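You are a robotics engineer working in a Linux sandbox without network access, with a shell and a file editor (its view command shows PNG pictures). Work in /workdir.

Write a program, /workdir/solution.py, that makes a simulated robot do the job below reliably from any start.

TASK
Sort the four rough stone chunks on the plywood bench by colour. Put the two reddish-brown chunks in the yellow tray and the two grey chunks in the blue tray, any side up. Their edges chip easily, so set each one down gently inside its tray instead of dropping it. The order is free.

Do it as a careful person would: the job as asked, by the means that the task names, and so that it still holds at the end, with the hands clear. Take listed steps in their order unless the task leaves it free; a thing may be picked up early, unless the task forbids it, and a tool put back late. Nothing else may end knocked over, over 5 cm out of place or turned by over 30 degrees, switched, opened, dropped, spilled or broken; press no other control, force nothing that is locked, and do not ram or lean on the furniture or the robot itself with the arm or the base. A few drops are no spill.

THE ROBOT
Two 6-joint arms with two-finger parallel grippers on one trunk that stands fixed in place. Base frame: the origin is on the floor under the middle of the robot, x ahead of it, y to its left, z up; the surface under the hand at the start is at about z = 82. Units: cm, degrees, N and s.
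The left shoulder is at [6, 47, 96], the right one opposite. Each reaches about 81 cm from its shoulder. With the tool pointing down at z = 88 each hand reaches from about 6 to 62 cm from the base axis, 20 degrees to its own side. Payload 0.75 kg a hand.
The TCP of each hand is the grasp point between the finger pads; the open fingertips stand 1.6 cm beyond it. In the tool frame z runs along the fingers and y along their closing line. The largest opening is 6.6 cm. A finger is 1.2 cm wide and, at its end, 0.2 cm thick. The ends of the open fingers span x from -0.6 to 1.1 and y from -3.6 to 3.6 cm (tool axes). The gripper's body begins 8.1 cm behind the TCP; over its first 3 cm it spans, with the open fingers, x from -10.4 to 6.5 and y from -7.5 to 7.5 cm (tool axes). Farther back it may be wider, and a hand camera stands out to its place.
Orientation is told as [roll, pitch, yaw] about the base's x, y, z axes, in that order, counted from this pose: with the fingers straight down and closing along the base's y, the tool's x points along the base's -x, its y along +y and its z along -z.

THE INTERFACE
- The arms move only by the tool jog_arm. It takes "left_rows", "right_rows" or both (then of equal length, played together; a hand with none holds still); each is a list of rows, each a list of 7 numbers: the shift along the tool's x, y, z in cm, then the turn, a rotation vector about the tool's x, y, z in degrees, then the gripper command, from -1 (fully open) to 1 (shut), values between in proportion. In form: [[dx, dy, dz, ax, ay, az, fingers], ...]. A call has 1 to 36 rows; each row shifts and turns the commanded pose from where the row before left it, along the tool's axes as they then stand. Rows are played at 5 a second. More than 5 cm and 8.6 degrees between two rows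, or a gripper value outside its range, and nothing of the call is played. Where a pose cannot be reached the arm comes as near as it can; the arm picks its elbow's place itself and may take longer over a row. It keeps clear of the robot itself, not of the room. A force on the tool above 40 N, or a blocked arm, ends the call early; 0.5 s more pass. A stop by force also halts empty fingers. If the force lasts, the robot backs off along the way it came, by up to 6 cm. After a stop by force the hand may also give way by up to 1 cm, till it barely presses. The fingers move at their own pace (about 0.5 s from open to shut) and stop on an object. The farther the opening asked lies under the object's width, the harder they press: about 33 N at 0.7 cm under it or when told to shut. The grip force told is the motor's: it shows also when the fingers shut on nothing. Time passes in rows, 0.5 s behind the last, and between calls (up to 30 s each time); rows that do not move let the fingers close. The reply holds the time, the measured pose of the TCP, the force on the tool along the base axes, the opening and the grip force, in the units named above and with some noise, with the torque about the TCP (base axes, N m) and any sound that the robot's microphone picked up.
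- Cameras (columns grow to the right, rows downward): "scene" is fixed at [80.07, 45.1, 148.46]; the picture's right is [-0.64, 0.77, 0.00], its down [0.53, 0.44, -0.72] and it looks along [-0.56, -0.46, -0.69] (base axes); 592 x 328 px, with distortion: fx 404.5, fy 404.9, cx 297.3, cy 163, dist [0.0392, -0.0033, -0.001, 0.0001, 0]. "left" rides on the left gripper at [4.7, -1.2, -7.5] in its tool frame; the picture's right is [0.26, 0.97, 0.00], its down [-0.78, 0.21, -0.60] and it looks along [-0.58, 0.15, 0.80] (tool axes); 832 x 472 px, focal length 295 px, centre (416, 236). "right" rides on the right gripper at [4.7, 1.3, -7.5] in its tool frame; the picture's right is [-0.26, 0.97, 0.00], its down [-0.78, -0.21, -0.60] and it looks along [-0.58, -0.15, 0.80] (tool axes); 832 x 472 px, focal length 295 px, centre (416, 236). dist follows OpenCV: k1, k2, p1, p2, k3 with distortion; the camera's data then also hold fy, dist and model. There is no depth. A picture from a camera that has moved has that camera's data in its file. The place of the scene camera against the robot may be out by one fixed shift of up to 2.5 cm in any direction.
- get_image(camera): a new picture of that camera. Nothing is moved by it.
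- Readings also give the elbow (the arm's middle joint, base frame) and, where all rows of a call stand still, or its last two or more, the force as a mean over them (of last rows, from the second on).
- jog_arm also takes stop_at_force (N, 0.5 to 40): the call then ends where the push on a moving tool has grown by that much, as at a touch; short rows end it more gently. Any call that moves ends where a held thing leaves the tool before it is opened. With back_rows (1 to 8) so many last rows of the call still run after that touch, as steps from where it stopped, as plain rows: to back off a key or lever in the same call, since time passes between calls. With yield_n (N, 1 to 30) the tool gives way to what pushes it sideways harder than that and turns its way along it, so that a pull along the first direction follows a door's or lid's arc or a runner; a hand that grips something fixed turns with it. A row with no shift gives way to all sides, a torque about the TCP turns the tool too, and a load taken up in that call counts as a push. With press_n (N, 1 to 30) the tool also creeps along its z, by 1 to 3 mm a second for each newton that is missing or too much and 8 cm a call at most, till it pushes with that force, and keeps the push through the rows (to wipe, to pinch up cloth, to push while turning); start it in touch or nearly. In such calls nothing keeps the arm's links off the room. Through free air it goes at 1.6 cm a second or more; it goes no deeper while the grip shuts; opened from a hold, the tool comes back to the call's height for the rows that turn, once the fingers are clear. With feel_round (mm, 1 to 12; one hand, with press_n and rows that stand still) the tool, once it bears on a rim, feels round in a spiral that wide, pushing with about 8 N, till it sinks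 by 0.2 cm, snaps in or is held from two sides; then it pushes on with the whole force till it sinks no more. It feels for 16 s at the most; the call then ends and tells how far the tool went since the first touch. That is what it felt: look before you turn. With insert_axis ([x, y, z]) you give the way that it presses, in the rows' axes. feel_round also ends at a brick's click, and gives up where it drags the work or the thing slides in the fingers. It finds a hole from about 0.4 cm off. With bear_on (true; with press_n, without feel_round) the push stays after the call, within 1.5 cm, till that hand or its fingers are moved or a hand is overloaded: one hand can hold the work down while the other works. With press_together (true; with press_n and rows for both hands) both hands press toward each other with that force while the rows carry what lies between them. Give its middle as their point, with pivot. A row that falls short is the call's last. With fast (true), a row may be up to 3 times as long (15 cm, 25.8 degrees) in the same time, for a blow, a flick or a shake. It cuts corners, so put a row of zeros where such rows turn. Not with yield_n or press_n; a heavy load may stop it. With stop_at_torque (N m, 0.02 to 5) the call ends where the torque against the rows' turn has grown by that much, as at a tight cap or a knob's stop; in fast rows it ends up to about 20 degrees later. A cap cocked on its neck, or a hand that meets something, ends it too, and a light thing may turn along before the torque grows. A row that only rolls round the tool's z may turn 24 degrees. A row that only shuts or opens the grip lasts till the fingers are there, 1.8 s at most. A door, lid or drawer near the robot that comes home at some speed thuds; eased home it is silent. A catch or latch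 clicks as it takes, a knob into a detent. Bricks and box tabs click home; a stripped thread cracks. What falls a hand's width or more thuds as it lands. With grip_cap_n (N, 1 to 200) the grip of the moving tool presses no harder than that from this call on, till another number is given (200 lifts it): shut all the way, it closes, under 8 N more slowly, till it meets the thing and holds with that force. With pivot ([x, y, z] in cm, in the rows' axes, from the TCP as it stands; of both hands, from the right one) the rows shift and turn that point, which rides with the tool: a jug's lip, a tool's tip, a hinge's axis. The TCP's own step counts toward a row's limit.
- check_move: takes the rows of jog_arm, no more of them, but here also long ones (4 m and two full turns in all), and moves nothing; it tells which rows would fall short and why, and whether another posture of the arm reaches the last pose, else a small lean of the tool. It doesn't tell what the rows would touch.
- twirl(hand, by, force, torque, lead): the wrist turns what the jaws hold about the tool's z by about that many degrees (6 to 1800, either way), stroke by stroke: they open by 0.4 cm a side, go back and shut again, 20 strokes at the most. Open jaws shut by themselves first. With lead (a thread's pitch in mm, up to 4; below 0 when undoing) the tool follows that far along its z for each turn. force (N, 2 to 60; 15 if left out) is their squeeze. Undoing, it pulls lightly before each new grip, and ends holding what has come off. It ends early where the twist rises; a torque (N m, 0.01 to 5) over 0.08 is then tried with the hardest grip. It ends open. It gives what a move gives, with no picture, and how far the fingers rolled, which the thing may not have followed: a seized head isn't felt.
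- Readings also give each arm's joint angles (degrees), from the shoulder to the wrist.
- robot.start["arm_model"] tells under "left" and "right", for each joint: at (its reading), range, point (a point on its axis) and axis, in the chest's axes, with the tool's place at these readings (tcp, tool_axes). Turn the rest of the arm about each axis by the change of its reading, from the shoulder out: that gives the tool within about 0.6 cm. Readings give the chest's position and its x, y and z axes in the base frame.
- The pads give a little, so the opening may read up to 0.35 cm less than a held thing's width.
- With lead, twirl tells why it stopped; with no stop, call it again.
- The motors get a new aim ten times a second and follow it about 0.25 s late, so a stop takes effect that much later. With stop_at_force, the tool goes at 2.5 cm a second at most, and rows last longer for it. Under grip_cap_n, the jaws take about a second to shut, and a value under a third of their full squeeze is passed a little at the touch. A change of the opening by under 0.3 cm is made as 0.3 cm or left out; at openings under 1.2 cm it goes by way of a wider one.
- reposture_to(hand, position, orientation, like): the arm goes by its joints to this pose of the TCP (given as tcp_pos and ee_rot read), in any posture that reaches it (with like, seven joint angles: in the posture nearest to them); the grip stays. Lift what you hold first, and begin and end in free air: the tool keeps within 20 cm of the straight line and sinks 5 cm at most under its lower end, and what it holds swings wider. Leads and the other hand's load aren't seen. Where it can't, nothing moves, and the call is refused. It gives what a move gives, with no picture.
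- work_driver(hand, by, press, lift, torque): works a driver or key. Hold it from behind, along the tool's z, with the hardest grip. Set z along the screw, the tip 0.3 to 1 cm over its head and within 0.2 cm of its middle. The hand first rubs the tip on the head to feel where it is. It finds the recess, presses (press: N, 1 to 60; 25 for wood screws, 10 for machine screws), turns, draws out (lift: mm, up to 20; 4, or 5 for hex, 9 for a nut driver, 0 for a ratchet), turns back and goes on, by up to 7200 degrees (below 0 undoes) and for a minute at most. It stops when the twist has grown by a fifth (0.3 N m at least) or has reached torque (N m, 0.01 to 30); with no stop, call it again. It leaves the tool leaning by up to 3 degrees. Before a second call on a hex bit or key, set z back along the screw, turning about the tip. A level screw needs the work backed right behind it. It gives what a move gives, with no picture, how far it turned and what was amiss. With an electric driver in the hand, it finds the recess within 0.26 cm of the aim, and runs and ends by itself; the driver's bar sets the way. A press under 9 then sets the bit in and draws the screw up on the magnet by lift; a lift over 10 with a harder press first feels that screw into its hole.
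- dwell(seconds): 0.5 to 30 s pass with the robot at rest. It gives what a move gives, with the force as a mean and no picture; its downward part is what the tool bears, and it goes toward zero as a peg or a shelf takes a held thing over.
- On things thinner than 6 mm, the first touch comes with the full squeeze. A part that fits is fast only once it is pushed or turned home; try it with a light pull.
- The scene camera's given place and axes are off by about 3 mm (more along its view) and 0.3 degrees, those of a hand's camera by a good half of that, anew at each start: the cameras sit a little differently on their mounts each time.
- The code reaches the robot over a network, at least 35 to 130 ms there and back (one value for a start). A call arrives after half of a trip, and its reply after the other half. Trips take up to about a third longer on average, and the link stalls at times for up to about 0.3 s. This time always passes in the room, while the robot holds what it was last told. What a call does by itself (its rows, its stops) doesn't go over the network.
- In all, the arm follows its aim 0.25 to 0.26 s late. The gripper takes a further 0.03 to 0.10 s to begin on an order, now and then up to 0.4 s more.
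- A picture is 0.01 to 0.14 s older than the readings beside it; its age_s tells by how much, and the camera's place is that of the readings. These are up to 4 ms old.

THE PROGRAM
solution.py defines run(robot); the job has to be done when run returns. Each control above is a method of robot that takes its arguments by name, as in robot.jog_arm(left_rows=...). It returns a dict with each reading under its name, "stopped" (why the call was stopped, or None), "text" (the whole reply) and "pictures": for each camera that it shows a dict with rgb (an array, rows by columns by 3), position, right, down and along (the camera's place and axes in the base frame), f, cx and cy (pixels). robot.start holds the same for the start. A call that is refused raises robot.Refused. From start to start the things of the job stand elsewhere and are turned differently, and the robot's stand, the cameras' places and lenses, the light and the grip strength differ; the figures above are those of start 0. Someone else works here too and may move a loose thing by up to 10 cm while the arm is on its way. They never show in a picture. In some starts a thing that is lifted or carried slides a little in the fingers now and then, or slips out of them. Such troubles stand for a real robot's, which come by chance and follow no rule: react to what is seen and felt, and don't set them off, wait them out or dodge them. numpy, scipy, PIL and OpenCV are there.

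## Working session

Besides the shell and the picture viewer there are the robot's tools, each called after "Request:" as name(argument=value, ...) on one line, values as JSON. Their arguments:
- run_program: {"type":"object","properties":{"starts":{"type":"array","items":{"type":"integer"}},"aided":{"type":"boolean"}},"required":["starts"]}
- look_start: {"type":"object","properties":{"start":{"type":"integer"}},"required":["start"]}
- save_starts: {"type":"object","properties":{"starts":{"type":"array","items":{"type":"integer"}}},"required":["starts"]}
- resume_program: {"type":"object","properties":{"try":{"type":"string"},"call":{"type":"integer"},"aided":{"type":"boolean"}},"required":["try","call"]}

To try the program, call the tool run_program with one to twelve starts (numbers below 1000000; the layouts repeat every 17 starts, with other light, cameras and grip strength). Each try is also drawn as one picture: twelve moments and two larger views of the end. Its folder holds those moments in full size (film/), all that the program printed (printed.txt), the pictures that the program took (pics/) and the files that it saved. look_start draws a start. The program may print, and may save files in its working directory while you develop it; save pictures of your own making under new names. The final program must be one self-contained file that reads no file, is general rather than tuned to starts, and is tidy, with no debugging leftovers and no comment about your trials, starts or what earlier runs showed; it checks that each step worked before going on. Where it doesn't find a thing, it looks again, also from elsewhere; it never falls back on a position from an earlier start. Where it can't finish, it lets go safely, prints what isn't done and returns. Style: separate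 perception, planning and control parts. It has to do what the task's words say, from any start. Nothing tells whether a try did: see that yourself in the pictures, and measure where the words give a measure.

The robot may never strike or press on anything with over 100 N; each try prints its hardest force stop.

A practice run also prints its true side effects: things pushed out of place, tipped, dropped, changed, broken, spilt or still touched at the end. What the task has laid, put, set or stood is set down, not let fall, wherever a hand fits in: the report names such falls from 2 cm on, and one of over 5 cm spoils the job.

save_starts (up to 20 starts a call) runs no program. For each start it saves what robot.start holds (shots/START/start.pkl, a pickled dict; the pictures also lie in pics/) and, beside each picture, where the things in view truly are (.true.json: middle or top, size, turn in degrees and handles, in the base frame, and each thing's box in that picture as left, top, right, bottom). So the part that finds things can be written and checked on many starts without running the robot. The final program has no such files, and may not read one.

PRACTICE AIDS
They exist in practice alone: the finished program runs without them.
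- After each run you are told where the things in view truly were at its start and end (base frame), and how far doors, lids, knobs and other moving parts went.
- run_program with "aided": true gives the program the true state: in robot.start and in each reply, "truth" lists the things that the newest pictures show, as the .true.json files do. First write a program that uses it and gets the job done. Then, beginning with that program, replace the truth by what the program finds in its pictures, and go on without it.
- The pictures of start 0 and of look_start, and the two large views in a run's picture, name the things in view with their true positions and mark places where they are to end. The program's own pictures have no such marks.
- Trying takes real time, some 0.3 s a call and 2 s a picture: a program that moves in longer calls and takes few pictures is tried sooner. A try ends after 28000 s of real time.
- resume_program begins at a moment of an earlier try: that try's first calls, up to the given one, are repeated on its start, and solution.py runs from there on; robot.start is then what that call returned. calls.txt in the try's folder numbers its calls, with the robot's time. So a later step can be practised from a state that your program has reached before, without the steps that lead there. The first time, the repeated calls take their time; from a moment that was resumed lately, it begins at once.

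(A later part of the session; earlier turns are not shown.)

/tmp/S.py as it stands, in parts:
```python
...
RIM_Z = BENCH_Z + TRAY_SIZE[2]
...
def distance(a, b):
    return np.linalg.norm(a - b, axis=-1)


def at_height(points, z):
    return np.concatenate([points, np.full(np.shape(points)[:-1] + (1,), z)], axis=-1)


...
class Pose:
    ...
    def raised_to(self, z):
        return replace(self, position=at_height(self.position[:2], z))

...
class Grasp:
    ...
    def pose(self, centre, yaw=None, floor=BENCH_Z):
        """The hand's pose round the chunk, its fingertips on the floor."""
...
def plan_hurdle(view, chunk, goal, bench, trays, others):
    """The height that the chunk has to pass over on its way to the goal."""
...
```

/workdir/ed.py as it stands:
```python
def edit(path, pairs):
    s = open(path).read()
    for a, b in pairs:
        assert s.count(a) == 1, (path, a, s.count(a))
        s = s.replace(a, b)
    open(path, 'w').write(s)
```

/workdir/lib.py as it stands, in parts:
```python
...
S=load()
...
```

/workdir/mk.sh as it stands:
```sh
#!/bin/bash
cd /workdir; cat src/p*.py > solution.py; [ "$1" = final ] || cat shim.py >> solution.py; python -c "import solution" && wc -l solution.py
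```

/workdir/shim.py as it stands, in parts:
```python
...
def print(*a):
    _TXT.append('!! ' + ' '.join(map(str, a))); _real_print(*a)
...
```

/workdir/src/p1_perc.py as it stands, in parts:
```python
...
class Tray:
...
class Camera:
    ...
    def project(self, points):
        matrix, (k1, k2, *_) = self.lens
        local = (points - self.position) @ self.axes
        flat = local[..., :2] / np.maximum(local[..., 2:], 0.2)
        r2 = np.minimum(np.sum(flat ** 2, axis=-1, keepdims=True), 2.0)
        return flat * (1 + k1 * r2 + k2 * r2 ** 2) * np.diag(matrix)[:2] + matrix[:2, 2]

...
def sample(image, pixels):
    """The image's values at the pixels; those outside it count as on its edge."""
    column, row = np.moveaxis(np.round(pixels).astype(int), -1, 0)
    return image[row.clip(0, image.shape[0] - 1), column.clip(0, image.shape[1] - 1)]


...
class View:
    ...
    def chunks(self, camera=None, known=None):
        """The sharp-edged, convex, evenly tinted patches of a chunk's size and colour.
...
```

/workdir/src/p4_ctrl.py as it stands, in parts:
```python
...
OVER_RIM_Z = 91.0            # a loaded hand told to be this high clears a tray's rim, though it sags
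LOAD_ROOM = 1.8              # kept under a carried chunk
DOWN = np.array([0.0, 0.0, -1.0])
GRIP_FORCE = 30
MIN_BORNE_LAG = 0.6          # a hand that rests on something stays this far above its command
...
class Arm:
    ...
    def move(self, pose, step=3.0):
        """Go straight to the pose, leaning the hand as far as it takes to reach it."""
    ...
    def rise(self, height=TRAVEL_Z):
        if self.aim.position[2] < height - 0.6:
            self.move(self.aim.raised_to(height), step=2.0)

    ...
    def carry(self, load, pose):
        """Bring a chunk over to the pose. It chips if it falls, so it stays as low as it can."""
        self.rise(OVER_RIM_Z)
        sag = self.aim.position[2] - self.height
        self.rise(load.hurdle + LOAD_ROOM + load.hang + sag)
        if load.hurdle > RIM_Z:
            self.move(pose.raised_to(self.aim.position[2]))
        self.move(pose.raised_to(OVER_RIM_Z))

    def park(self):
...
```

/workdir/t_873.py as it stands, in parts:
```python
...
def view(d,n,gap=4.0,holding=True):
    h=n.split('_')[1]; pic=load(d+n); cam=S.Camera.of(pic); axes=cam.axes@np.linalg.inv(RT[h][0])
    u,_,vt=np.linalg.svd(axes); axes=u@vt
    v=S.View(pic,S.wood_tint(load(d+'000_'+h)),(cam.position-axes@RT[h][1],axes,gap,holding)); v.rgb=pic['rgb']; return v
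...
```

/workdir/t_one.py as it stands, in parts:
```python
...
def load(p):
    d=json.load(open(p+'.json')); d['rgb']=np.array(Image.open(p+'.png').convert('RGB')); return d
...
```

```bash
cd /workdir && ls runs/053_start316809 && grep -v "chunks ->" runs/053_start316809/trace.txt | cut -c1-210 | sed -n 1,175p
```

```text
calls.txt
film
film.png
log.pkl
pics
printed.txt
solution.py
trace.txt
>> survey []
  1 t2.7 l n10 [30.28, 42.34, 105.71] [-0.5, 0.4, 0.0] lag [ 0.29  0.04 -0.29] F [12.4, -4.0, 3.7] gap 6.6 0.1 
  2 t5.9 r n13 [30.04, -42.5, 105.83] [0.6, 0.5, -0.1] lag [ 0.05 -0.2  -0.17] F [12.0, 3.3, 3.2] gap 6.6 0.1 
  3 pic scene
     fit_tray -> <yellow [48.94 35.15] 98> skew [ 0.77  0.17 -0.  ] doubt 0.74 
     fit_tray -> <blue [ 41.97 -15.78] 139> skew [0.43 0.28 0.  ] doubt 0.52 
>> inspect_tray [grey]
  4 t9.4 r n12 [38.84, -13.3, 100.52] [0.6, 0.3, -40.3] lag [ 0.12 -0.3   0.52] F [-12.4, -13.4, -6.6] gap 6.6 0.2 
  5 pic right
     fit_tray -> <blue [ 39.49 -16.06] 139> skew [-4.05 -1.33  0.04] doubt 0.31 
>> inspect_tray [red]
  6 t12.9 r n12 [30.26, -42.0, 105.88] [0.8, 0.3, 0.1] lag [ 0.27  0.3  -0.12] F [11.5, 3.0, 3.9] gap 6.6 0.1 
  7 t16.0 l n12 [48.21, 39.32, 99.91] [-0.2, -0.6, -82.0] lag [-0.14 -0.08 -0.09] F [-16.2, 2.1, -5.7] gap 6.6 0.2 
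  8 pic left
     fit_tray -> <yellow [47.28 32.83] 101> skew [-1.86  0.36  0.01] doubt 0.47 
>> move_chunk [<grey [39.69 -2.65] w1 t0 s0.12 a15>]
  9 t19.6 l n12 [30.28, 42.42, 105.72] [-0.7, 0.5, -0.3] lag [ 0.29  0.12 -0.28] F [12.4, -4.0, 3.7] gap 6.6 0.1 
  10 t23.0 r n14 [36.94, -6.29, 98.32] [0.2, -0.6, 52.5] lag [-0.05 -0.08  0.32] F [-12.1, -17.8, -6.3] gap 6.6 0.0 
  11 pic right
  12 t24.5 r n3 [33.73, -3.77, 98.34] [0.1, -0.4, 57.0] lag [-0.02 -0.05  0.34] F [-9.3, -14.2, -3.7] gap 6.6 0.1 
  13 pic right
     plan_grasp -> <grasp yaw 45 p 0.0 r 0 w 4.30 o 6.60> 
     plan_hurdle -> 86.00 
  14 t26.3 r n3 [35.61, -0.72, 96.76] [0.8, -3.8, 45.5] lag [-0.04 -0.04  0.26] F [-5.1, -7.0, 1.1] gap 6.6 0.1 
  15 pic right
  16 t28.0 r n4 [36.12, -0.14, 89.49] [0.2, -0.6, 45.6] lag [-0.12 -0.03  0.29] F [-5.6, -7.7, 1.0] gap 6.6 0.0 
  17 pic right
     triangulate -> [[-4.2  -1.35], [36.43 -1.26]] 
>> feel_down [<[36.57 -1.12 83.6 ] 45 [4.2  1.35]>, [ 0.  0. -1.]]
  18 t29.2 r n2 [36.34, -1.3, 87.38] [3.7, -0.2, 45.3] lag [-0.23 -0.18 -1.82] F [15.2, 23.5, -1.6] gap 6.6 0.0 
  19 t30.1 r n1 [36.43, -1.21, 87.03] [3.8, -0.8, 45.3] lag [-0.14 -0.09 -1.17] F [11.9, 18.1, -0.7] gap 6.6 0.1 
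  20 t30.9 r n1 [36.6, -1.08, 86.83] [4.0, -1.5, 45.3] lag [ 0.03  0.04 -0.37] F [8.0, 12.6, 2.6] gap 6.6 0.0 
  21 t31.7 r n1 [36.85, -0.83, 86.63] [4.1, -2.5, 45.3] lag [0.28 0.29 0.43] F [2.5, 3.3, 5.0] gap 6.6 0.1 
  22 t32.5 r n1 [36.89, -0.73, 85.91] [4.2, -2.7, 45.3] lag [0.32 0.39 0.71] F [2.4, 3.3, 5.7] gap 6.6 0.0 
  23 t33.4 r n1 [36.87, -0.79, 84.99] [4.2, -2.6, 45.2] lag [0.3  0.33 0.69] F [2.3, 2.9, 5.4] gap 6.6 0.0 
  24 t34.2 r n1 [36.86, -0.76, 84.5] [4.2, -2.7, 45.1] lag [0.29 0.36 0.65] F [3.0, 3.4, 5.9] gap 6.6 0.1 
  25 t35.0 r n1 [36.84, -0.79, 84.3] [4.2, -2.6, 45.1] lag [0.27 0.33 0.7 ] F [2.8, 3.3, 5.1] gap 6.6 0.0 
  26 t35.8 r n1 [36.82, -0.84, 84.0] [4.2, -2.7, 45.2] lag [0.25 0.28 0.65] F [2.2, 3.0, 6.0] gap 6.6 0.1 
     feel_down -> False 
  27 pic right
     fit_tray -> None 
  28 t37.8 r n2 [36.83, -0.85, 83.97] [4.0, -2.7, 45.2] lag [0.26 0.27 0.62] F [6.4, 9.3, 8.6] gap 4.45 30.0 
  29 t39.9 r n5 [36.65, -1.31, 89.11] [3.5, -0.1, 45.6] lag [ 0.08 -0.19 -1.89] F [-1.2, -2.5, -1.3] gap 0.0 23.8 stopped in row 5 (right hand): the held thing left the tool; the commanded pose is now the measu
!! the chunk slipped out of the fingers
>> inspect_tray [grey]
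  30 t41.3 r n4 [36.56, -1.39, 92.52] [3.3, 0.8, 45.6] lag [-0.09 -0.08 -0.98] F [-4.6, -6.2, -6.5] gap 0.0 23.5 
  31 t44.5 r n13 [36.15, -13.13, 99.26] [-1.0, 0.5, -40.3] lag [-0.1   0.14 -0.74] F [13.3, 15.1, 3.3] gap 6.59 0.0 
  32 pic right
     fit_tray -> <blue [ 39.84 -16.31] 139> skew [-4.43 -2.64  0.01] doubt 0.38 
>> move_chunk [<grey [36.65 -1.31] w1 t0 s0.17 a18>]
  33 t48.3 r n14 [34.17, -5.26, 98.7] [0.0, -0.5, 55.7] lag [ 0.01 -0.24  0.7 ] F [-3.3, -6.8, -0.2] gap 6.59 0.2 
  34 pic right
     plan_grasp -> <grasp yaw 40 p 0.0 r 0 w 4.14 o 5.74> 
     plan_hurdle -> 86.00 
  35 t50.4 r n4 [35.24, -1.36, 97.13] [0.7, -2.6, 39.8] lag [ 0.08 -0.27  0.63] F [-13.5, -20.6, -6.8] gap 6.59 0.0 
  36 pic right
  37 t52.0 r n4 [35.4, -1.01, 90.21] [0.3, -0.9, 39.4] lag [ 0.06 -0.01  1.01] F [1.6, 2.1, 5.8] gap 6.59 0.1 
  38 pic right
!! the chunk is no longer where it was
>> move_chunk [<red [36.87  6.58] w1 t0 s0.16 a15>]
  39 t53.6 r n4 [35.26, -1.22, 93.24] [-0.1, 0.2, 39.4] lag [-0.08 -0.22 -0.26] F [-8.3, -13.0, -5.7] gap 6.59 0.2 
  40 t57.5 r n16 [30.25, -42.46, 105.55] [1.0, 0.2, 0.0] lag [ 0.26 -0.16 -0.45] F [11.0, 3.6, 2.3] gap 6.59 0.1 
  41 t60.8 l n13 [34.43, 10.35, 98.03] [0.3, 0.1, -52.5] lag [0.28 0.21 0.03] F [-11.4, 14.5, -4.2] gap 6.6 0.1 
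  42 pic left
     plan_grasp -> <grasp yaw 6 p 0.0 r 0 w 3.65 o 5.95> 
     plan_hurdle -> 86.00 
  43 t63.8 l n9 [34.34, 9.02, 96.55] [0.5, -0.2, 6.1] lag [0.01 0.2  0.05] F [-7.6, 11.2, -1.3] gap 6.6 0.1 
  44 pic left
  45 t65.5 l n4 [34.62, 8.71, 89.62] [-0.1, -0.5, 6.1] lag [0.4  0.05 0.42] F [1.0, -1.3, 5.7] gap 6.6 0.0 
  46 pic left
     triangulate -> [[-0.81  0.91], [33.81  8.44]] 
>> feel_down [<[34.01  8.46 83.6 ] 6 [ 0.81 -0.91]>, [ 0.  0. -1.]]
  47 t66.7 l n2 [34.4, 8.61, 89.43] [0.7, -1.4, 6.3] lag [0.39 0.15 0.23] F [2.3, -2.1, 4.5] gap 6.0 0.0 
  48 t67.5 l n1 [34.31, 8.49, 88.66] [0.6, -1.5, 6.3] lag [0.3  0.03 0.46] F [2.5, -1.8, 6.4] gap 6.0 0.1 
  49 t68.4 l n1 [34.32, 8.48, 87.64] [0.6, -1.5, 6.2] lag [0.31 0.02 0.44] F [0.6, -1.5, 5.8] gap 6.0 0.0 
  50 t69.2 l n1 [34.25, 8.56, 86.64] [0.6, -1.5, 6.3] lag [0.24 0.1  0.44] F [2.3, -1.0, 6.9] gap 6.0 0.0 
  51 t70.0 l n1 [34.29, 8.5, 85.62] [0.6, -1.5, 6.2] lag [0.28 0.04 0.42] F [2.3, -2.0, 5.8] gap 6.0 0.1 
  52 t70.8 l n1 [34.24, 8.47, 84.83] [0.6, -1.5, 6.2] lag [0.23 0.01 0.39] F [2.6, -2.3, 5.2] gap 6.0 0.0 
  53 t71.7 l n1 [34.21, 8.53, 84.49] [0.6, -1.5, 6.2] lag [0.2  0.07 0.42] F [2.9, -1.9, 6.2] gap 6.0 0.1 
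  54 t72.5 l n1 [34.2, 8.48, 84.21] [0.6, -1.5, 6.2] lag [0.19 0.02 0.39] F [1.9, -1.1, 5.5] gap 6.0 0.0 
  55 t73.3 l n1 [34.18, 8.47, 83.93] [0.6, -1.5, 6.2] lag [0.17 0.01 0.36] F [1.6, -2.6, 6.2] gap 6.0 0.1 
     feel_down -> False 
  56 pic left
  57 t75.2 l n2 [34.16, 8.52, 83.85] [0.8, -1.4, 6.2] lag [0.15 0.06 0.28] F [-1.0, 2.7, 6.0] gap 4.1 29.8 
  58 t76.9 l n5 [33.89, 8.84, 88.8] [3.3, -0.1, 6.4] lag [-0.12  0.38 -2.2 ] F [1.1, -0.9, -10.5] gap 4.1 29.9 
  59 t77.9 l n2 [33.91, 8.79, 89.65] [3.3, -0.1, 6.4] lag [-0.1   0.33 -2.2 ] F [1.7, -0.9, -10.2] gap 4.1 30.3 
  60 t79.1 l n3 [38.79, 8.48, 90.81] [1.2, -1.2, 6.2] lag [-0.22  0.02 -0.19] F [-13.8, 15.5, -3.6] gap 4.1 29.4 
>> put_in_tray [., <load <red [34.13  8.79] w1 t0 s0.18 a15> hang 1.85 hurdle 86.0>]
  61 t82.1 l n12 [46.31, 36.53, 89.59] [-1.8, 0.9, -78.8] lag [-0.2  -0.24 -1.41] F [5.4, -1.8, -8.5] gap 4.1 29.8 
  62 pic left
     fit_tray -> <yellow [47.13 33.07] 101> skew [-1.26  0.28  0.01] doubt 0.16 
     plan_set_down -> [[47.73 29.93], -79.20] 
  63 t84.0 l n4 [47.83, 29.81, 90.84] [0.5, 1.3, -79.1] lag [ 0.06  0.08 -0.16] F [-16.4, 6.8, -1.8] gap 4.1 29.6 
  64 pic left
     fit_tray -> <yellow [46.91 33.03] 98> skew [-1.29  0.29 -2.86] doubt 0.12 (0.8s)
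     plan_set_down -> [[47.35 29.86], -82.00] 
>> feel_down [<[47.38 29.66 84.25] -82 [ 1.29 -0.29]>, [ 0.  0. -1.]]
  65 t86.1 l n2 [47.61, 29.7, 90.66] [0.1, 1.6, -81.8] lag [ 0.23  0.04 -0.34] F [6.5, -1.6, 2.0] gap 4.1 29.6 
  66 t87.0 l n1 [47.57, 29.71, 90.24] [0.4, 1.4, -81.8] lag [0.19 0.05 0.24] F [3.6, -1.5, 4.4] gap 4.1 30.2 
  67 t87.8 l n1 [47.58, 29.7, 89.35] [0.6, 1.3, -81.9] lag [0.2  0.04 0.35] F [1.4, -1.0, 5.2] gap 4.1 29.3 
  68 t88.6 l n1 [47.56, 29.69, 88.31] [0.6, 1.3, -82.0] lag [0.18 0.03 0.31] F [1.6, 0.1, 5.1] gap 4.1 29.9 
  69 t89.5 l n1 [47.61, 29.68, 87.41] [0.6, 1.3, -82.0] lag [0.23 0.02 0.41] F [1.2, -1.0, 5.5] gap 4.1 29.9 
  70 t90.4 l n1 [47.57, 29.7, 86.49] [0.6, 1.3, -82.0] lag [0.19 0.04 0.49] F [1.2, -1.8, 4.8] gap 4.1 29.8 
  71 t91.2 l n1 [47.66, 29.67, 85.58] [0.6, 1.2, -82.0] lag [0.28 0.01 0.45] F [1.7, 0.4, 4.3] gap 4.1 30.2 
  72 t92.1 l n1 [47.7, 29.62, 85.12] [0.6, 1.3, -82.1] lag [ 0.32 -0.04  0.41] F [2.0, -0.9, 5.0] gap 4.1 30.1 
  73 t92.9 l n1 [47.71, 29.6, 84.77] [0.6, 1.3, -82.0] lag [ 0.33 -0.06  0.3 ] F [2.3, -0.7, 5.1] gap 4.1 29.6 
  74 t93.7 l n1 [47.7, 29.58, 84.63] [0.6, 1.2, -82.0] lag [ 0.32 -0.08  0.41] F [3.1, -0.1, 5.1] gap 4.1 30.3 
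  75 t94.5 l n1 [47.65, 29.6, 84.39] [0.7, 1.2, -82.1] lag [ 0.27 -0.06  0.42] F [2.9, -1.0, 7.7] gap 4.1 29.7 
  76 t95.4 l n1 [47.67, 29.6, 84.37] [0.7, 1.2, -82.1] lag [ 0.29 -0.06  0.66] F [7.3, -2.3, 13.9] gap 4.1 29.8 
  77 t96.2 l n1 [47.71, 29.61, 84.27] [1.0, 1.1, -82.1] lag [ 0.33 -0.05  0.8 ] F [6.6, -3.6, 15.5] gap 4.12 29.9 
  78 t97.0 l n1 [47.73, 29.6, 84.27] [1.0, 1.1, -82.1] lag [ 0.35 -0.06  1.05] F [0.6, -1.9, 17.4] gap 4.12 30.0 
  79 t97.8 l n1 [47.84, 29.53, 84.22] [1.4, 0.8, -82.1] lag [ 0.46 -0.13  1.25] F [1.7, -1.5, 19.9] gap 4.12 29.8 
  80 t98.7 l n1 [47.84, 29.52, 84.22] [1.4, 0.8, -82.1] lag [ 0.46 -0.14  0.66] F [-1.6, 0.5, 9.2] gap 4.12 30.0 
     feel_down -> True 
  81 pic left
     fit_tray -> <yellow [47.06 33.09] 97> skew [ 0.94 -1.44  0.01] doubt 0.22 
  82 t100.4 l n2 [47.64, 29.63, 83.99] [1.0, 1.0, -82.1] lag [ 0.26 -0.03  0.42] F [-6.8, 1.8, 4.6] gap 5.21 0.1 
  83 t102.2 l n6 [47.23, 29.87, 91.98] [-1.3, 2.6, -82.2] lag [-0.15  0.21 -1.52] F [-0.5, 0.3, -9.0] gap 5.22 0.0 
>> inspect_tray [red]
  84 t103.8 l n5 [46.43, 37.37, 98.57] [-1.5, 1.0, -82.3] lag [ 0.12  0.09 -1.43] F [8.3, -3.0, -4.5] gap 6.6 0.0 
  85 pic left
     fit_tray -> <yellow [47.1  33.06] 101> skew [-1.6   0.89 -0.04] doubt 0.36 
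>> move_chunk [<grey [40.19 -1.61] w1 t0 s0.18 a16>]
  86 t107.3 l n12 [30.44, 42.0, 105.74] [0.0, 0.5, -0.5] lag [ 0.45 -0.3  -0.26] F [13.3, -3.6, 3.2] gap 6.6 0.0 
  87 t110.8 r n14 [37.35, -5.45, 98.46] [0.1, -0.5, 52.6] lag [-0.15 -0.28  0.46] F [-12.6, -15.3, -4.6] gap 6.59 0.0 
  88 pic right
     plan_grasp -> <grasp yaw 19 p 0.0 r 0 w 4.47 o 6.60> 
     plan_hurdle -> 86.00 
  89 t113.4 r n7 [37.62, -2.27, 97.13] [3.8, -5.1, 18.5] lag [-0.19 -0.16  0.63] F [-9.1, -13.3, -1.0] gap 6.59 0.1 
  90 pic right
  91 t115.0 r n4 [38.4, -1.21, 89.69] [0.4, -0.5, 18.7] lag [-0.09  0.03  0.49] F [-15.0, -22.5, -3.2] gap 6.59 0.0 
  92 pic right
     triangulate -> [[-3.69 -1.39], [38.64 -2.22]] 
>> feel_down [<[38.83 -2.16 83.6 ] 19 [3.69 1.39]>, [ 0.  0. -1.]]
  93 t116.2 r n2 [38.51, -2.21, 87.71] [2.8, 1.5, 18.5] lag [-0.32 -0.05 -1.49] F [17.2, 23.4, -1.0] gap 6.59 0.0 
  94 t117.1 r n1 [38.63, -2.15, 87.42] [3.1, 1.1, 18.6] lag [-0.2   0.01 -0.78] F [13.8, 18.9, -0.5] gap 6.59 0.0 
  95 t117.9 r n1 [38.71, -2.23, 86.69] [3.3, 0.8, 18.6] lag [-0.12 -0.07 -0.51] F [11.1, 15.7, 0.5] gap 6.59 0.1 
  96 t118.7 r n1 [38.73, -2.18, 86.09] [3.5, 0.4, 18.5] lag [-0.1  -0.02 -0.11] F [9.9, 11.6, 2.7] gap 6.59 0.1 
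  97 t119.6 r n1 [38.73, -2.18, 85.54] [3.7, 0.1, 18.4] lag [-0.1  -0.02  0.34] F [7.2, 10.0, 3.9] gap 6.59 0.1 
  98 t120.4 r n1 [38.78, -2.12, 85.15] [4.0, -0.2, 18.6] lag [-0.05  0.04  0.67] F [4.9, 5.3, 4.4] gap 6.59 0.1 
  99 t121.2 r n1 [38.81, -2.09, 84.83] [4.1, -0.4, 18.6] lag [-0.02  0.07  0.87] F [0.0, -0.2, 5.2] gap 6.59 0.1 
  100 t122.0 r n1 [38.83, -2.06, 84.5] [4.2, -0.5, 18.5] lag [0.   0.1  0.91] F [1.9, 1.5, 5.5] gap 6.59 0.0 
  101 t122.9 r n1 [38.86, -2.03, 84.24] [4.2, -0.6, 18.5] lag [0.03 0.13 0.9 ] F [2.3, 3.0, 4.5] gap 6.59 0.0 
  102 t123.7 r n1 [38.83, -2.1, 83.9] [4.0, -0.3, 18.6] lag [0.   0.06 0.81] F [-6.1, -8.1, 3.9] gap 6.58 0.0 
     feel_down -> False 
  103 pic right
     fit_tray -> <blue [ 38.54 -16.23] 134> skew [ 3.04 -2.75 -0.3 ] doubt 0.92 
  104 t125.8 r n2 [38.88, -2.0, 83.9] [4.3, -0.6, 18.6] lag [0.05 0.16 0.81] F [10.3, 12.1, 10.8] gap 4.6 30.2 
  105 t127.5 r n5 [38.66, -2.3, 88.97] [3.0, 1.5, 18.8] lag [-0.17 -0.14 -2.03] F [-0.8, 0.3, -8.5] gap 4.6 29.8 
  106 t128.5 r n2 [38.66, -2.29, 89.52] [2.9, 1.6, 18.8] lag [-0.17 -0.13 -2.21] F [1.4, 1.3, -9.5] gap 4.6 29.6 
  107 t129.7 r n3 [42.1, -2.07, 91.38] [6.2, -3.2, 18.4] lag [-0.26  0.09  0.38] F [-16.7, -18.8, -3.2] gap 4.6 30.2 
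>> put_in_tray [., <load <grey [38.41 -1.06] w1 t0 s0.17 a18> hang 1.90 hurdle 86.0>]
  108 t132.4 r n10 [36.68, -13.49, 89.88] [-1.1, 0.3, -40.9] lag [-0.14  0.17 -1.12] F [10.4, 11.5, -3.7] gap 4.51 27.0 
  109 pic right
     fit_tray -> <blue [ 39.43 -16.37] 138> skew [-4.46 -1.33  0.24] doubt 0.18 
     plan_set_down -> [[ 41.8  -18.51], -42.01] 
  110 t134.3 r n4 [41.74, -18.64, 90.0] [1.3, 4.6, -42.2] lag [-0.21  0.01 -1.  ] F [-3.6, -1.1, -5.7] gap 4.43 24.3 
  111 pic right
     fit_tray -> <blue [ 39.56 -16.24] 140> skew [-4.69 -1.4   2.56] doubt 0.12 (0.9s)
     plan_set_down -> [[ 42.03 -18.29], -39.64] 
>> feel_down [<[ 42.18 -18.41  84.3 ] -40 [4.69 1.4 ]>, [ 0.  0. -1.]]
  112 t136.4 r n2 [41.9, -18.43, 90.22] [2.0, 4.7, -39.5] lag [-0.28 -0.02 -0.78] F [-3.9, -2.7, -5.2] gap 4.43 24.9 
  113 t137.2 r n1 [42.19, -18.23, 90.11] [3.2, 4.4, -39.4] lag [0.01 0.18 0.11] F [5.5, 5.1, 3.2] gap 4.43 24.3 
  114 t138.1 r n1 [42.21, -18.17, 89.65] [3.8, 4.2, -39.5] lag [0.03 0.24 0.65] F [1.7, 0.9, 5.4] gap 4.43 24.9 
  115 t138.9 r n1 [42.28, -18.13, 88.73] [3.8, 4.2, -39.3] lag [0.1  0.28 0.73] F [1.7, 1.4, 5.1] gap 4.43 24.3 
  116 t139.7 r n1 [42.34, -18.11, 87.78] [3.8, 4.2, -39.3] lag [0.16 0.3  0.78] F [1.9, 1.3, 5.1] gap 4.43 24.6 
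  117 t140.5 r n1 [42.37, -18.08, 86.82] [3.8, 4.2, -39.3] lag [0.19 0.33 0.82] F [2.3, 1.4, 5.2] gap 4.43 24.8 
  118 t141.6 r n1 [42.29, -18.15, 85.73] [3.8, 4.2, -39.3] lag [0.11 0.26 0.73] F [2.1, 1.8, 4.0] gap 4.43 23.7 
  119 t142.4 r n1 [42.32, -18.12, 85.32] [3.8, 4.2, -39.3] lag [0.14 0.29 0.78] F [2.3, 2.0, 5.5] gap 4.43 25.1 
  120 t143.2 r n1 [42.31, -18.13, 85.01] [3.8, 4.2, -39.3] lag [0.13 0.28 0.73] F [2.4, 0.9, 4.4] gap 4.43 24.8 
  121 t144.0 r n1 [42.3, -18.14, 84.83] [3.8, 4.2, -39.3] lag [0.12 0.27 0.8 ] F [2.0, 1.5, 3.9] gap 4.43 24.8 
  122 t144.8 r n1 [42.26, -18.18, 84.45] [3.7, 4.3, -39.3] lag [0.08 0.23 0.67] F [-0.7, 0.0, 4.4] gap 4.43 24.9 
  123 t145.7 r n1 [42.28, -18.18, 84.41] [3.8, 4.2, -39.3] lag [0.1  0.23 0.88] F [5.4, 4.5, 12.4] gap 4.43 24.4 
  124 t146.5 r n1 [42.33, -18.15, 84.32] [4.0, 4.2, -39.3] lag [0.15 0.26 1.04] F [7.2, 5.2, 14.1] gap 4.43 24.9 
  125 t147.3 r n1 [42.35, -18.14, 84.28] [4.1, 4.2, -39.3] lag [0.17 0.27 1.25] F [4.5, 2.8, 16.7] gap 4.43 24.4 
```

View /workdir/runs/053_start316809/film.png

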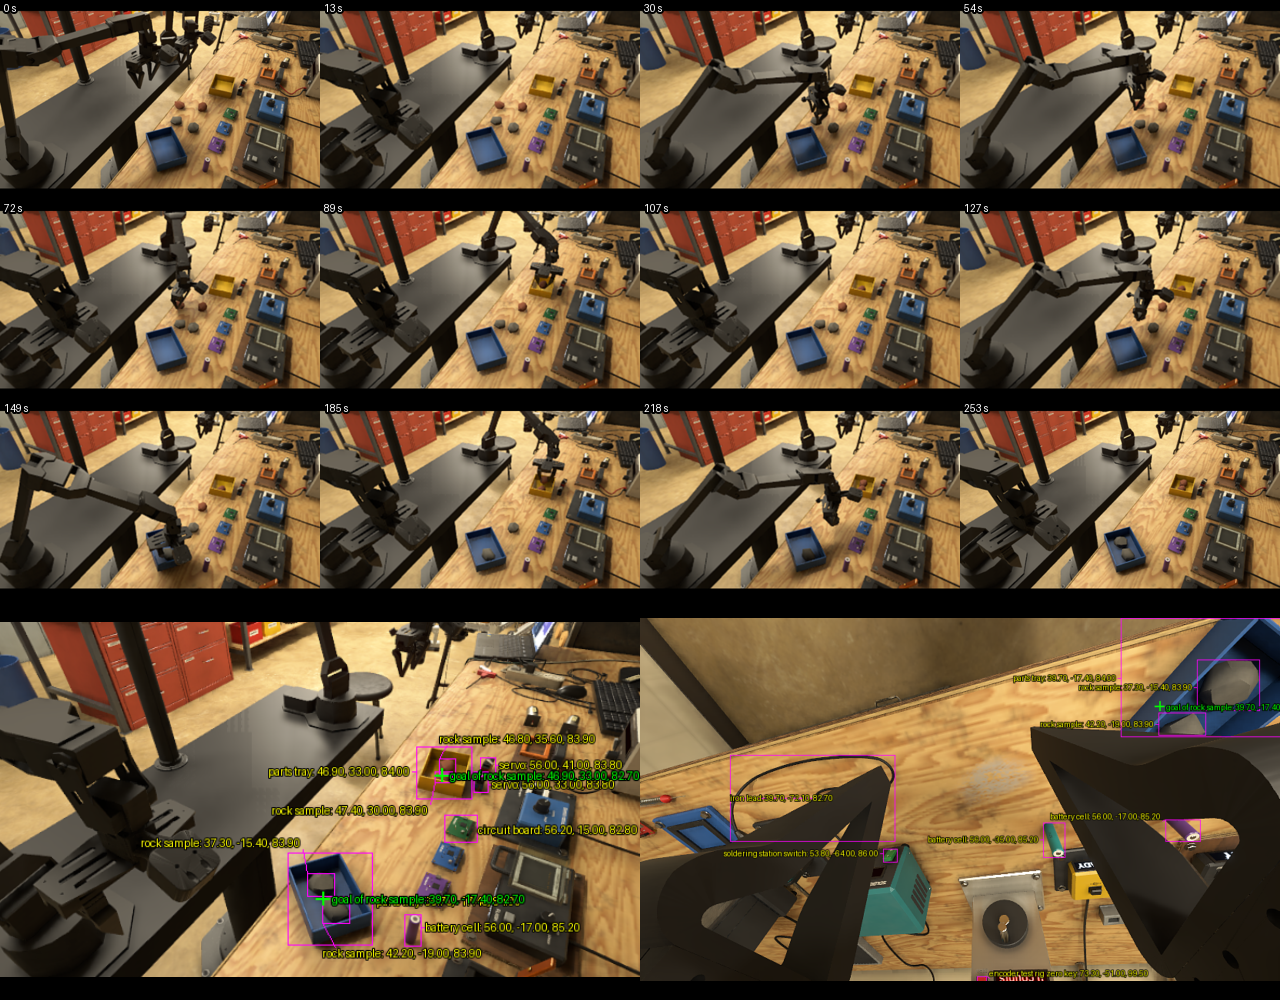

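```bash
cd /workdir && cat > t_carry.py <<'E'
import pickle,sys,glob,numpy as np
for d in sorted(glob.glob(sys.argv[1])):
    start,log=pickle.load(open(d+'/log.pkl','rb'))
    prev={}; hang={}
    out=[]
    for n,name,k,r in log:
        if name!='jog_arm': continue
        h='left' if 'left_rows' in k else 'right'
        p=np.array(r[h+'_tcp_pos']); shut=k[h+'_rows'][-1][6]==1; gap=r[h+'_finger_gap']
        if shut and gap>1.8 and h not in hang: hang[h]=p[2]-82; out.append('|')
        if not shut: hang.pop(h,None)
        if h in hang and h in prev:
            lat=np.linalg.norm(p[:2]-prev[h][:2])
            if lat>2: out.append(f'{prev[h][2]-hang[h]:.1f}>{p[2]-hang[h]:.1f}({lat:.0f})')
        prev[h]=p
    print(d,' '.join(out))
E
python t_carry.py 'runs/053_*'; grep -h "plan_hurdle" runs/053_*/trace.txt | sort | uniq -c; grep -h -A2 "put_in_tray" runs/053_*/trace.txt | head -0; grep -h "fit_tray" runs/053_*/trace.txt | wc -l
```

```text
runs/053_start310005 | 87.4>89.5(5) 89.5>88.0(14) 88.0>89.6(8) | 87.7>89.2(4) 89.2>88.3(25) 88.3>89.3(7) | 90.9>92.6(22) | 87.8>86.6(19) | 88.1>88.5(5) 88.5>87.7(17)
runs/053_start316809 | | 87.8>89.0(5) 89.0>87.7(29) 87.7>89.0(7) | 87.6>89.5(3) 89.5>88.0(13) 88.0>88.1(7) | 87.7>87.9(24) | 87.6>87.9(14)
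runs/053_start40800 | 87.3>88.6(14) 88.6>89.0(8) | 87.8>89.2(5) 89.2>88.5(16) | 88.0>88.5(2) 88.5>87.5(21) 87.5>89.3(8) | 87.6>87.7(9) | 89.3>87.5(20) 87.5>88.6(2)
runs/053_start40805 | 87.8>88.4(23) 88.4>89.1(6) | 87.8>88.1(3) | 87.9>88.2(24) 88.2>89.2(8) | 87.8>86.7(10) | 87.8>88.2(25) 88.2>89.0(3) | 89.1>88.3(15)
     22      plan_hurdle -> 86.00 
      1      plan_hurdle -> 89.00 
87
```

```bash
cd /workdir && for s in 310005 40805; do grep -v "chunks ->" runs/053_start$s/trace.txt | grep -B8 -A8 ">> put_on_bench" | cut -c1-200; echo ----; done; grep -B8 -A3 "hurdle -> 89" runs/053_start310005/trace.txt | cut -c1-250
```

```text
  157 t167.6 l n1 [55.43, 8.08, 85.35] [-3.5, -28.0, -2.1] lag [-0.04  0.24  0.15] F [-16.1, 13.8, 1.7] gap 6.6 0.0 
  158 t168.4 l n1 [55.75, 8.01, 84.75] [-3.6, -28.0, -2.1] lag [-0.02  0.18  0.07] F [-15.7, 14.2, 2.1] gap 6.6 0.1 
  159 t169.2 l n1 [55.9, 7.99, 84.57] [-3.7, -28.1, -2.0] lag [-0.02  0.17  0.14] F [-13.0, 10.6, 2.3] gap 6.6 0.0 
  160 t169.9 l n1 [56.03, 8.07, 84.34] [-3.7, -28.1, -2.0] lag [-0.03  0.26  0.16] F [-14.4, 12.8, 2.5] gap 6.6 0.0 
  161 t170.7 l n1 [56.17, 8.05, 84.08] [-3.7, -28.1, -2.0] lag [-0.03  0.25  0.15] F [-16.9, 14.0, 2.5] gap 6.6 0.1 
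     feel_down -> False 
  162 pic left
  163 t172.5 l n2 [56.23, 7.98, 84.12] [-3.8, -27.9, -1.9] lag [0.03 0.18 0.19] F [-16.1, 14.7, 1.8] gap 4.18 32.6 
>> put_on_bench [., <load <grey [56.08  6.28] w1 t0 s0.17 a18> hang 2.12 hurdle 86.0>, [40.5 -2.5], -19.12]
  164 t174.1 l n5 [56.01, 8.18, 87.99] [-1.8, -25.7, -2.7] lag [-0.19  0.38 -3.01] F [0.4, -0.5, -9.3] gap 4.18 33.1 
  165 t175.1 l n2 [56.02, 8.16, 89.9] [-1.8, -25.6, -2.8] lag [-0.18  0.36 -3.03] F [0.3, -0.6, -9.5] gap 4.18 32.7 
  166 t177.3 l n8 [40.6, -2.1, 88.69] [2.4, -28.5, -20.2] lag [ 0.02  0.43 -2.31] F [12.6, -21.9, -3.8] gap 4.18 32.8 
>> feel_down [<[40.58 -2.53 84.12] -19 [ -9.82 -28.35]>, [ 0.  0. -1.]]
  167 t178.3 l n2 [40.59, -2.1, 88.71] [2.4, -28.5, -20.2] lag [ 0.01  0.43 -2.29] F [11.3, -21.3, -3.8] gap 4.18 32.4 
  168 t179.1 l n1 [40.59, -2.17, 88.34] [2.0, -28.9, -20.1] lag [ 0.01  0.36 -1.66] F [9.3, -17.1, -2.6] gap 4.18 33.1 
  169 t179.9 l n1 [40.6, -2.3, 88.05] [1.3, -29.3, -19.7] lag [ 0.02  0.23 -0.95] F [5.4, -11.5, 0.8] gap 4.18 32.8 
  170 t180.7 l n1 [40.64, -2.35, 87.7] [0.8, -29.7, -19.4] lag [ 0.06  0.18 -0.3 ] F [3.3, -7.8, 2.9] gap 4.18 32.6 
----
  70 t73.8 r n1 [43.78, -6.1, 85.75] [-1.7, 0.0, 28.7] lag [0.16 0.14 0.55] F [2.1, 2.9, 5.0] gap 6.59 0.0 
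  71 t74.8 r n1 [43.74, -6.14, 84.74] [-1.7, 0.0, 28.6] lag [0.12 0.1  0.36] F [0.6, -0.4, 4.2] gap 6.59 0.1 
  72 t75.6 r n1 [43.72, -6.11, 84.56] [-1.7, 0.0, 28.6] lag [0.1  0.13 0.5 ] F [3.2, 2.1, 5.2] gap 6.59 0.1 
  73 t76.4 r n1 [43.75, -6.12, 84.28] [-1.7, 0.0, 28.6] lag [0.13 0.12 0.47] F [2.6, 2.4, 5.2] gap 6.59 0.1 
  74 t77.2 r n1 [43.74, -6.1, 84.03] [-1.7, 0.0, 28.6] lag [0.12 0.14 0.47] F [2.7, 2.3, 5.1] gap 6.59 0.1 
     feel_down -> False 
  75 pic right
  76 t79.0 r n2 [43.77, -6.12, 83.99] [-1.9, 0.0, 28.7] lag [0.15 0.12 0.43] F [-4.3, -6.0, 5.0] gap 4.47 28.4 
>> put_on_bench [., <load <red [43.7  -7.06] w1 t0 s0.19 a15> hang 1.99 hurdle 86.0>, [42. -4.], 32.08]
  77 t80.5 r n5 [43.45, -6.42, 88.43] [-2.6, 1.9, 29.0] lag [-0.17 -0.18 -2.57] F [5.2, 5.5, -7.5] gap 4.47 28.5 
  78 t81.5 r n2 [43.48, -6.35, 89.76] [-2.3, 1.2, 29.0] lag [-0.14 -0.11 -2.6 ] F [1.0, 2.4, -8.9] gap 4.47 27.5 
  79 t82.7 r n3 [42.17, -4.09, 90.08] [-0.4, -0.6, 32.0] lag [ 0.   -0.2  -0.92] F [-10.3, -12.5, -3.8] gap 4.47 27.7 
>> feel_down [<[42.17 -3.89 83.99] 32 [0. 0.]>, [ 0.  0. -1.]]
  80 t83.7 r n2 [42.18, -4.07, 90.11] [-0.3, -0.7, 32.1] lag [ 0.01 -0.18 -0.89] F [-9.2, -10.4, -3.6] gap 4.47 27.8 
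  81 t84.5 r n1 [42.32, -3.9, 89.63] [-0.1, -1.4, 32.1] lag [ 0.15 -0.01 -0.37] F [7.2, 7.4, 2.7] gap 4.47 27.9 
  82 t85.2 r n1 [42.35, -3.87, 88.99] [0.0, -1.7, 32.1] lag [ 0.18  0.02 -0.01] F [5.2, 5.7, 3.3] gap 4.47 28.4 
  83 t86.0 r n1 [42.37, -3.83, 88.33] [0.1, -2.1, 32.1] lag [0.2  0.06 0.33] F [2.1, 2.5, 4.6] gap 4.47 27.6 
--
  152 t160.0 r n1 [51.14, -6.32, 86.47] [0.0, -17.0, -1.0] lag [-0.31  0.22  0.27] F [-7.5, -7.5, 2.9] gap 6.17 0.1 
  153 t160.8 r n1 [51.37, -6.31, 85.46] [0.0, -17.0, -1.0] lag [-0.34  0.23  0.26] F [-7.8, -8.0, 2.5] gap 6.17 0.1 
  154 t161.6 r n1 [51.51, -6.42, 84.68] [-0.2, -16.8, -0.9] lag [-0.36  0.13  0.08] F [-15.0, -14.4, 1.7] gap 6.17 0.0 
  155 t162.3 r n1 [51.59, -6.41, 84.42] [-0.2, -16.8, -0.9] lag [-0.35  0.14  0.07] F [-12.4, -12.2, 2.5] gap 6.17 0.2 
  156 t163.1 r n1 [51.68, -6.38, 84.21] [-0.1, -16.9, -0.9] lag [-0.33  0.17  0.11] F [-12.9, -12.4, 3.1] gap 6.17 0.0 
     feel_down -> False 
  157 pic right
  158 t164.9 r n2 [51.8, -6.36, 84.21] [0.0, -17.0, -1.0] lag [-0.21  0.19  0.11] F [-10.2, -8.9, 2.3] gap 3.75 27.7 
>> put_on_bench [., <load <red [52.08 -7.4 ] w1 t0 s0.18 a16> hang 2.21 hurdle 86.0>, [42. -4.], 8.08]
  159 t166.5 r n5 [51.58, -6.6, 88.18] [0.6, -18.1, -0.8] lag [-0.43 -0.05 -2.82] F [9.4, 11.3, -5.7] gap 3.75 27.6 
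  160 t167.5 r n2 [51.68, -6.54, 90.02] [1.4, -18.8, -1.0] lag [-0.33  0.01 -2.81] F [13.3, 14.3, -5.2] gap 3.75 27.8 
  161 t169.2 r n5 [42.08, -4.16, 88.92] [-1.8, -13.4, 8.5] lag [-0.07 -0.18 -2.08] F [14.5, 20.9, -2.7] gap 3.75 27.9 
>> feel_down [<[42.15 -3.98 84.21] 8 [  2.11 -14.85]>, [ 0.  0. -1.]]
  162 t170.2 r n2 [42.07, -4.17, 88.93] [-1.8, -13.4, 8.6] lag [-0.08 -0.19 -2.07] F [14.9, 20.0, -2.7] gap 3.75 28.2 
  163 t170.9 r n1 [42.09, -4.15, 88.56] [-1.5, -13.7, 8.5] lag [-0.06 -0.17 -1.44] F [6.0, 5.6, -2.2] gap 3.75 27.6 
  164 t171.7 r n1 [42.09, -4.11, 88.1] [-1.1, -14.2, 8.3] lag [-0.06 -0.13 -0.9 ] F [8.6, 11.1, 1.2] gap 3.75 28.0 
  165 t172.5 r n1 [42.2, -3.96, 87.83] [-0.5, -14.7, 8.3] lag [ 0.05  0.02 -0.17] F [4.5, 5.9, 3.1] gap 3.75 28.3 
----
  99 pic left
     fit_tray -> <yellow [46.49 36.04] 40> skew [3.57 0.57 0.03] doubt 0.35 
     chunks -> [<red [48.97 37.89] w1 t1 s0.18 a15>] 
>> move_chunk [<red [53.04 11.94] w1 t0 s0.18 a17>]
  100 t111.6 l n11 [48.98, 15.07, 98.02] [0.2, -2.1, -36.3] lag [-0.02  0.11  0.02] F [-19.3, 14.2, -7.0] gap 6.6 0.1 
  101 pic left
     chunks -> [<red [53.5 12.4] w1 t0 s0.18 a17>, <grey [55.89  6.06] w1 t0 s0.17 a18>] 
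     plan_grasp -> <grasp yaw -36 p 6.0 r 0 w 4.51 o 6.60> 
     plan_hurdle -> 89.00 
  102 t113.4 l n3 [51.87, 13.51, 96.9] [0.2, -10.2, -36.1] lag [ 0.05 -0.11  0.4 ] F [3.6, -3.6, 5.7] gap 6.6 0.0 
  103 pic left
     chunks -> [<red [53.71 12.75] w1 t0 s0.18 a17>, <grey [56.06  6.45] w1 t0 s0.17 a19>] 
```

```bash
cd /workdir && python - <<'E'
from ed import edit
edit('src/p4_ctrl.py', [
('''        self.rise(OVER_RIM_Z)
        sag = self.aim.position[2] - self.height
        self.rise(load.hurdle + LOAD_ROOM + load.hang + sag)
        if load.hurdle > RIM_Z:
            self.move(pose.raised_to(self.aim.position[2]))
        self.move(pose.raised_to(OVER_RIM_Z))
''','''        self.rise(OVER_RIM_Z)
        clear, sag = load.hurdle + LOAD_ROOM + load.hang, self.aim.position[2] - self.height
        self.rise(clear + sag)
        self.move(pose.raised_to(clear + max(sag - 1.0, MIN_SAG)))       # it sags most while it rises
'''),
('''LOAD_ROOM = 1.8              # kept under a carried chunk
''','''LOAD_ROOM = 1.8              # kept under a carried chunk
MIN_SAG = 1.3                # allowed for wherever a loaded hand moves
'''),
])
E
./mk.sh; cat t_hurdle.py; cat t_873.py | head -40
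```

```text
1483 solution.py
import sys,glob,os,pickle
from t_low import *
def one(run):
    d=run+'/pics/'; out=[]
    sc=sorted(f for f in glob.glob(d+'*_scene.png') if not os.path.basename(f).startswith('000'))
    sv=S.View(load(sc[0][:-4]),S.wood_tint(load(d+'000_scene')))
    tints={h:S.wood_tint(load(d+'000_'+h)) for h in ('left','right')}
    files=[f for f in sorted(glob.glob(d+'*.json')) if not os.path.basename(f).startswith('000') and 'scene' not in f and 'true' not in f]
    P=[pose(f) for f in files]
    def V(i): return S.View(load(files[i][:-5]),tints[P[i][0]],(P[i][1],P[i][2],6.6,False))
    T={}
    for c,h in (('yellow','left'),('blue','right')):
        f=S.fit_tray([sv],c); i=[p[0] for p in P].index(h)
        g=f and S.fit_tray([V(i)],c,f.tray)
        if not g: return out
        t=g.tray; t.yaw=S.nearest_half_turn(t.yaw,np.degrees(np.arctan2(t.centre[1]-(47 if h=='left' else -47),t.centre[0]-6))); T[c]=t
    bench=[p for t in T.values() for p in (t.corners()+3*t.centre)/4]
    for i in range(len(P)-3):
        z=[P[k][1][2] for k in range(i,i+4)]
        if z[0]>96.5 and 94<z[1]<99 and 87<z[2]<92 and z[3]<85 and all(t.depth_inside(P[i+3][1][:2])<0 for t in T.values()):
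            v=V(i); C=v.chunks()
            if not C: continue
            ch=min(C,key=lambda c:S.distance(c.centre,P[i+3][1][:2]))
            if S.distance(ch.centre,P[i+3][1][:2])>3.5: continue
            bench.append(ch.centre); oth=[c for c in C if c is not ch and c.whole and S.distance(c.centre,ch.centre)<14]
            oth+=[c for c in sv.chunks() if all(S.distance(c.centre,o.centre)>4.5 for o in oth+[ch])]
            goal=T[S.TRAY_FOR[ch.colour]].near_end
            out.append((run,os.path.basename(files[i]),ch.centre,goal,S.plan_hurdle(v,ch,goal,np.array(bench),list(T.values()),oth)))
    return out
if __name__=='__main__':
    runs=[r for r in sorted(glob.glob('runs/*')) if int(r[5:8]) in (49,50,51)]
    with Pool(2) as p: R=sum(p.map(one,runs),[])
    pickle.dump(R,open('hurdle.pkl','wb')); print(len(R),'views; tall:',sum(r[4]>86 for r in R))
    for r in R:
        if r[4]>86: print(*r)
import sys,json,numpy as np,cv2
from lib import S
from PIL import Image
RT={'right':(np.array([[-0.26,0.97,0],[-0.78,-0.21,-0.6],[-0.58,-0.15,0.8]]).T,[4.7,1.3,-7.5]),'left':(np.array([[0.26,0.97,0],[-0.78,0.21,-0.6],[-0.58,0.15,0.8]]).T,[4.7,-1.2,-7.5])}
def load(p):
    d=json.load(open(p+'.json')); d['rgb']=np.array(Image.open(p+'.png').convert('RGB')); return d
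def view(d,n,gap=4.0,holding=True):
    h=n.split('_')[1]; pic=load(d+n); cam=S.Camera.of(pic); axes=cam.axes@np.linalg.inv(RT[h][0])
    u,_,vt=np.linalg.svd(axes); axes=u@vt
    v=S.View(pic,S.wood_tint(load(d+'000_'+h)),(cam.position-axes@RT[h][1],axes,gap,holding)); v.rgb=pic['rgb']; return v
if __name__=='__main__':
    d='runs/050_start217873/pics/'
    names=('060_right','212_right','237_right','303_right','417_right')
    exp=S.Tray('blue',np.array([45.6,-22.8]),-24.)
    ims=[]
    for n in names:
        v=view(d,n)
        f=S.fit_tray([v],'blue',exp); print(n,v.pivot,f and (f.tray,f.skew,f.doubt))
        im=v.rgb.copy(); im2=im.copy(); im2[v.trays['blue']]=(0,255,255); im2[v.hidden]//=2
        b=S.tray_border(v,'blue',exp.centre)
        if b:
            for p in b[0]: cv2.circle(im,tuple(map(int,p)),2,(255,0,0),-1)
        print('  ',b and (len(b[0]),b[1]))
        ims.append(np.hstack([im,im2]))
    Image.fromarray(np.vstack(ims)).resize((1040,295*len(ims))).save('v_one.png')
```

```bash
cd /workdir && cat > t_batt.py <<'E'
import pickle,glob,os,numpy as np
from t_873 import *
cases={'runs/053_start316809':[(56,-17),(56,-35)],'runs/053_start40800':[(55.7,-12),(55.7,-30)],'runs/053_start40805':[(59,-31.6),(59,-49.6)],'runs/053_start310005':[(64,-13.2),(64,-31.2)]}
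for run,bats in cases.items():
    d=run+'/pics/'
    for f in sorted(glob.glob(d+'*_right.png')):
        n=os.path.basename(f)[:-4]
        if n.startswith('000'): continue
        v=view(d,n,6.6,False)
        if not 97<v.pivot[2]<99.2: continue
        C=[c for c in v.chunks() if not c.in_tray]
        if not C: continue
        ch=min(C,key=lambda c:S.distance(c.centre,v.pivot[:2]))
        for b in bats:
            b=np.array(b,float)
            px=v.read_camera.project(S.at_height(b,85))
            goal=ch.centre+1.1*(b-ch.centre)
            h=S.plan_hurdle(v,ch,goal,np.array([[30,0.]]),[S.Tray('blue',np.array([0,0.]),0)],[c for c in C if c is not ch])
            print(run[-8:],n,ch.centre.round(1),b,'dist %.0f'%S.distance(b,ch.centre),'px',px.round(),'hidden',bool(S.sample(v.unsure,px)),h)
E
python t_batt.py
```

```text
rt316809 014_right [36.2  0. ] [ 56. -17.] dist 26 px [173. 216.] hidden False 89.0
rt316809 014_right [36.2  0. ] [ 56. -35.] dist 40 px [-153.   65.] hidden True 86.0
rt316809 016_right [36.  -0.1] [ 56. -17.] dist 26 px [112. 206.] hidden False 89.0
rt316809 016_right [36.  -0.1] [ 56. -35.] dist 40 px [-255.   24.] hidden True 86.0
rt316809 042_right [35.2 -0.8] [ 56. -17.] dist 26 px [143. 215.] hidden False 89.0
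rt316809 042_right [35.2 -0.8] [ 56. -35.] dist 40 px [-189.   53.] hidden True 86.0
rt316809 044_right [35.2 -1.1] [ 56. -17.] dist 26 px [148. 255.] hidden False 89.0
rt316809 044_right [35.2 -1.1] [ 56. -35.] dist 40 px [-153.  179.] hidden True 86.0
rt316809 106_right [38.4 -1.1] [ 56. -17.] dist 24 px [164. 205.] hidden False 89.0
rt316809 106_right [38.4 -1.1] [ 56. -35.] dist 38 px [-171.   46.] hidden True 86.0
rt316809 109_right [38.3 -1.3] [ 56. -17.] dist 24 px [239. 295.] hidden True 86.0
rt316809 109_right [38.3 -1.3] [ 56. -35.] dist 38 px [ 25. 300.] hidden False 89.0
rt316809 204_right [44.5  0.1] [ 56. -17.] dist 21 px [177. 161.] hidden False 89.0
rt316809 204_right [44.5  0.1] [ 56. -35.] dist 37 px [-234.  -14.] hidden True 86.0
rt316809 206_right [44.1 -0.4] [ 56. -17.] dist 20 px [230. 236.] hidden True 89.0
rt316809 206_right [44.1 -0.4] [ 56. -35.] dist 37 px [ 17. 252.] hidden False 89.0
art40800 114_right [36.4  6.8] [ 55.7 -12. ] dist 27 px [ 52. 161.] hidden False 86.0
art40800 114_right [36.4  6.8] [ 55.7 -30. ] dist 42 px [-532. -114.] hidden True 86.0
art40800 161_right [48.4  3.9] [ 55.7 -12. ] dist 18 px [269. 163.] hidden False 89.0
art40800 161_right [48.4  3.9] [ 55.7 -30. ] dist 35 px [  -3. -264.] hidden True 89.0
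art40800 213_right [38.   5.4] [ 55.7 -12. ] dist 25 px [ 94. 173.] hidden False 89.0
art40800 213_right [38.   5.4] [ 55.7 -30. ] dist 40 px [-412.  -63.] hidden True 86.0
art40805 014_right [ 48.1 -18.7] [ 59.  -31.6] dist 17 px [259. 236.] hidden True 89.0
art40805 014_right [ 48.1 -18.7] [ 59.  -49.6] dist 33 px [ 10. 178.] hidden False 86.0
art40805 062_right [ 39.6 -17.7] [ 59.  -31.6] dist 24 px [222. 278.] hidden True 86.0
art40805 062_right [ 39.6 -17.7] [ 59.  -49.6] dist 37 px [-10. 211.] hidden True 86.0
art40805 070_right [43.7 -7.1] [ 59.  -31.6] dist 29 px [ 55. 176.] hidden False 89.0
art40805 070_right [43.7 -7.1] [ 59.  -49.6] dist 45 px [-333.   22.] hidden True 86.0
art40805 166_right [52.1 -7.4] [ 59.  -31.6] dist 25 px [ 52. 117.] hidden False 89.0
art40805 166_right [52.1 -7.4] [ 59.  -49.6] dist 43 px [-447.  -51.] hidden True 89.0
art40805 258_right [ 40.9 -25.3] [ 59.  -31.6] dist 19 px [235. 287.] hidden True 86.0
art40805 258_right [ 40.9 -25.3] [ 59.  -49.6] dist 30 px [ 10. 226.] hidden False 86.0
art40805 260_right [ 40.8 -25.4] [ 59.  -31.6] dist 19 px [315. 316.] hidden False 86.0
art40805 260_right [ 40.8 -25.4] [ 59.  -49.6] dist 30 px [118. 278.] hidden True 89.0
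rt310005 014_right [37.7 -4.7] [ 64.  -13.2] dist 28 px [212. 289.] hidden True 86.0
rt310005 014_right [37.7 -4.7] [ 64.  -31.2] dist 37 px [-27. 197.] hidden True 86.0
rt310005 215_right [41.3 -1.4] [ 64.  -13.2] dist 26 px [198. 281.] hidden True 86.0
rt310005 215_right [41.3 -1.4] [ 64.  -31.2] dist 37 px [-50. 183.] hidden True 86.0
```

```bash
cd /workdir && ./mk.sh final && cp solution.py final_v8.py && rm -rf src_v8 && cp -r src src_v8 && awk 'length>120' solution.py | wc -l && (python -m pyflakes solution.py 2>/dev/null || echo "no pyflakes")
```

```text
1426 solution.py
0
no pyflakes
```

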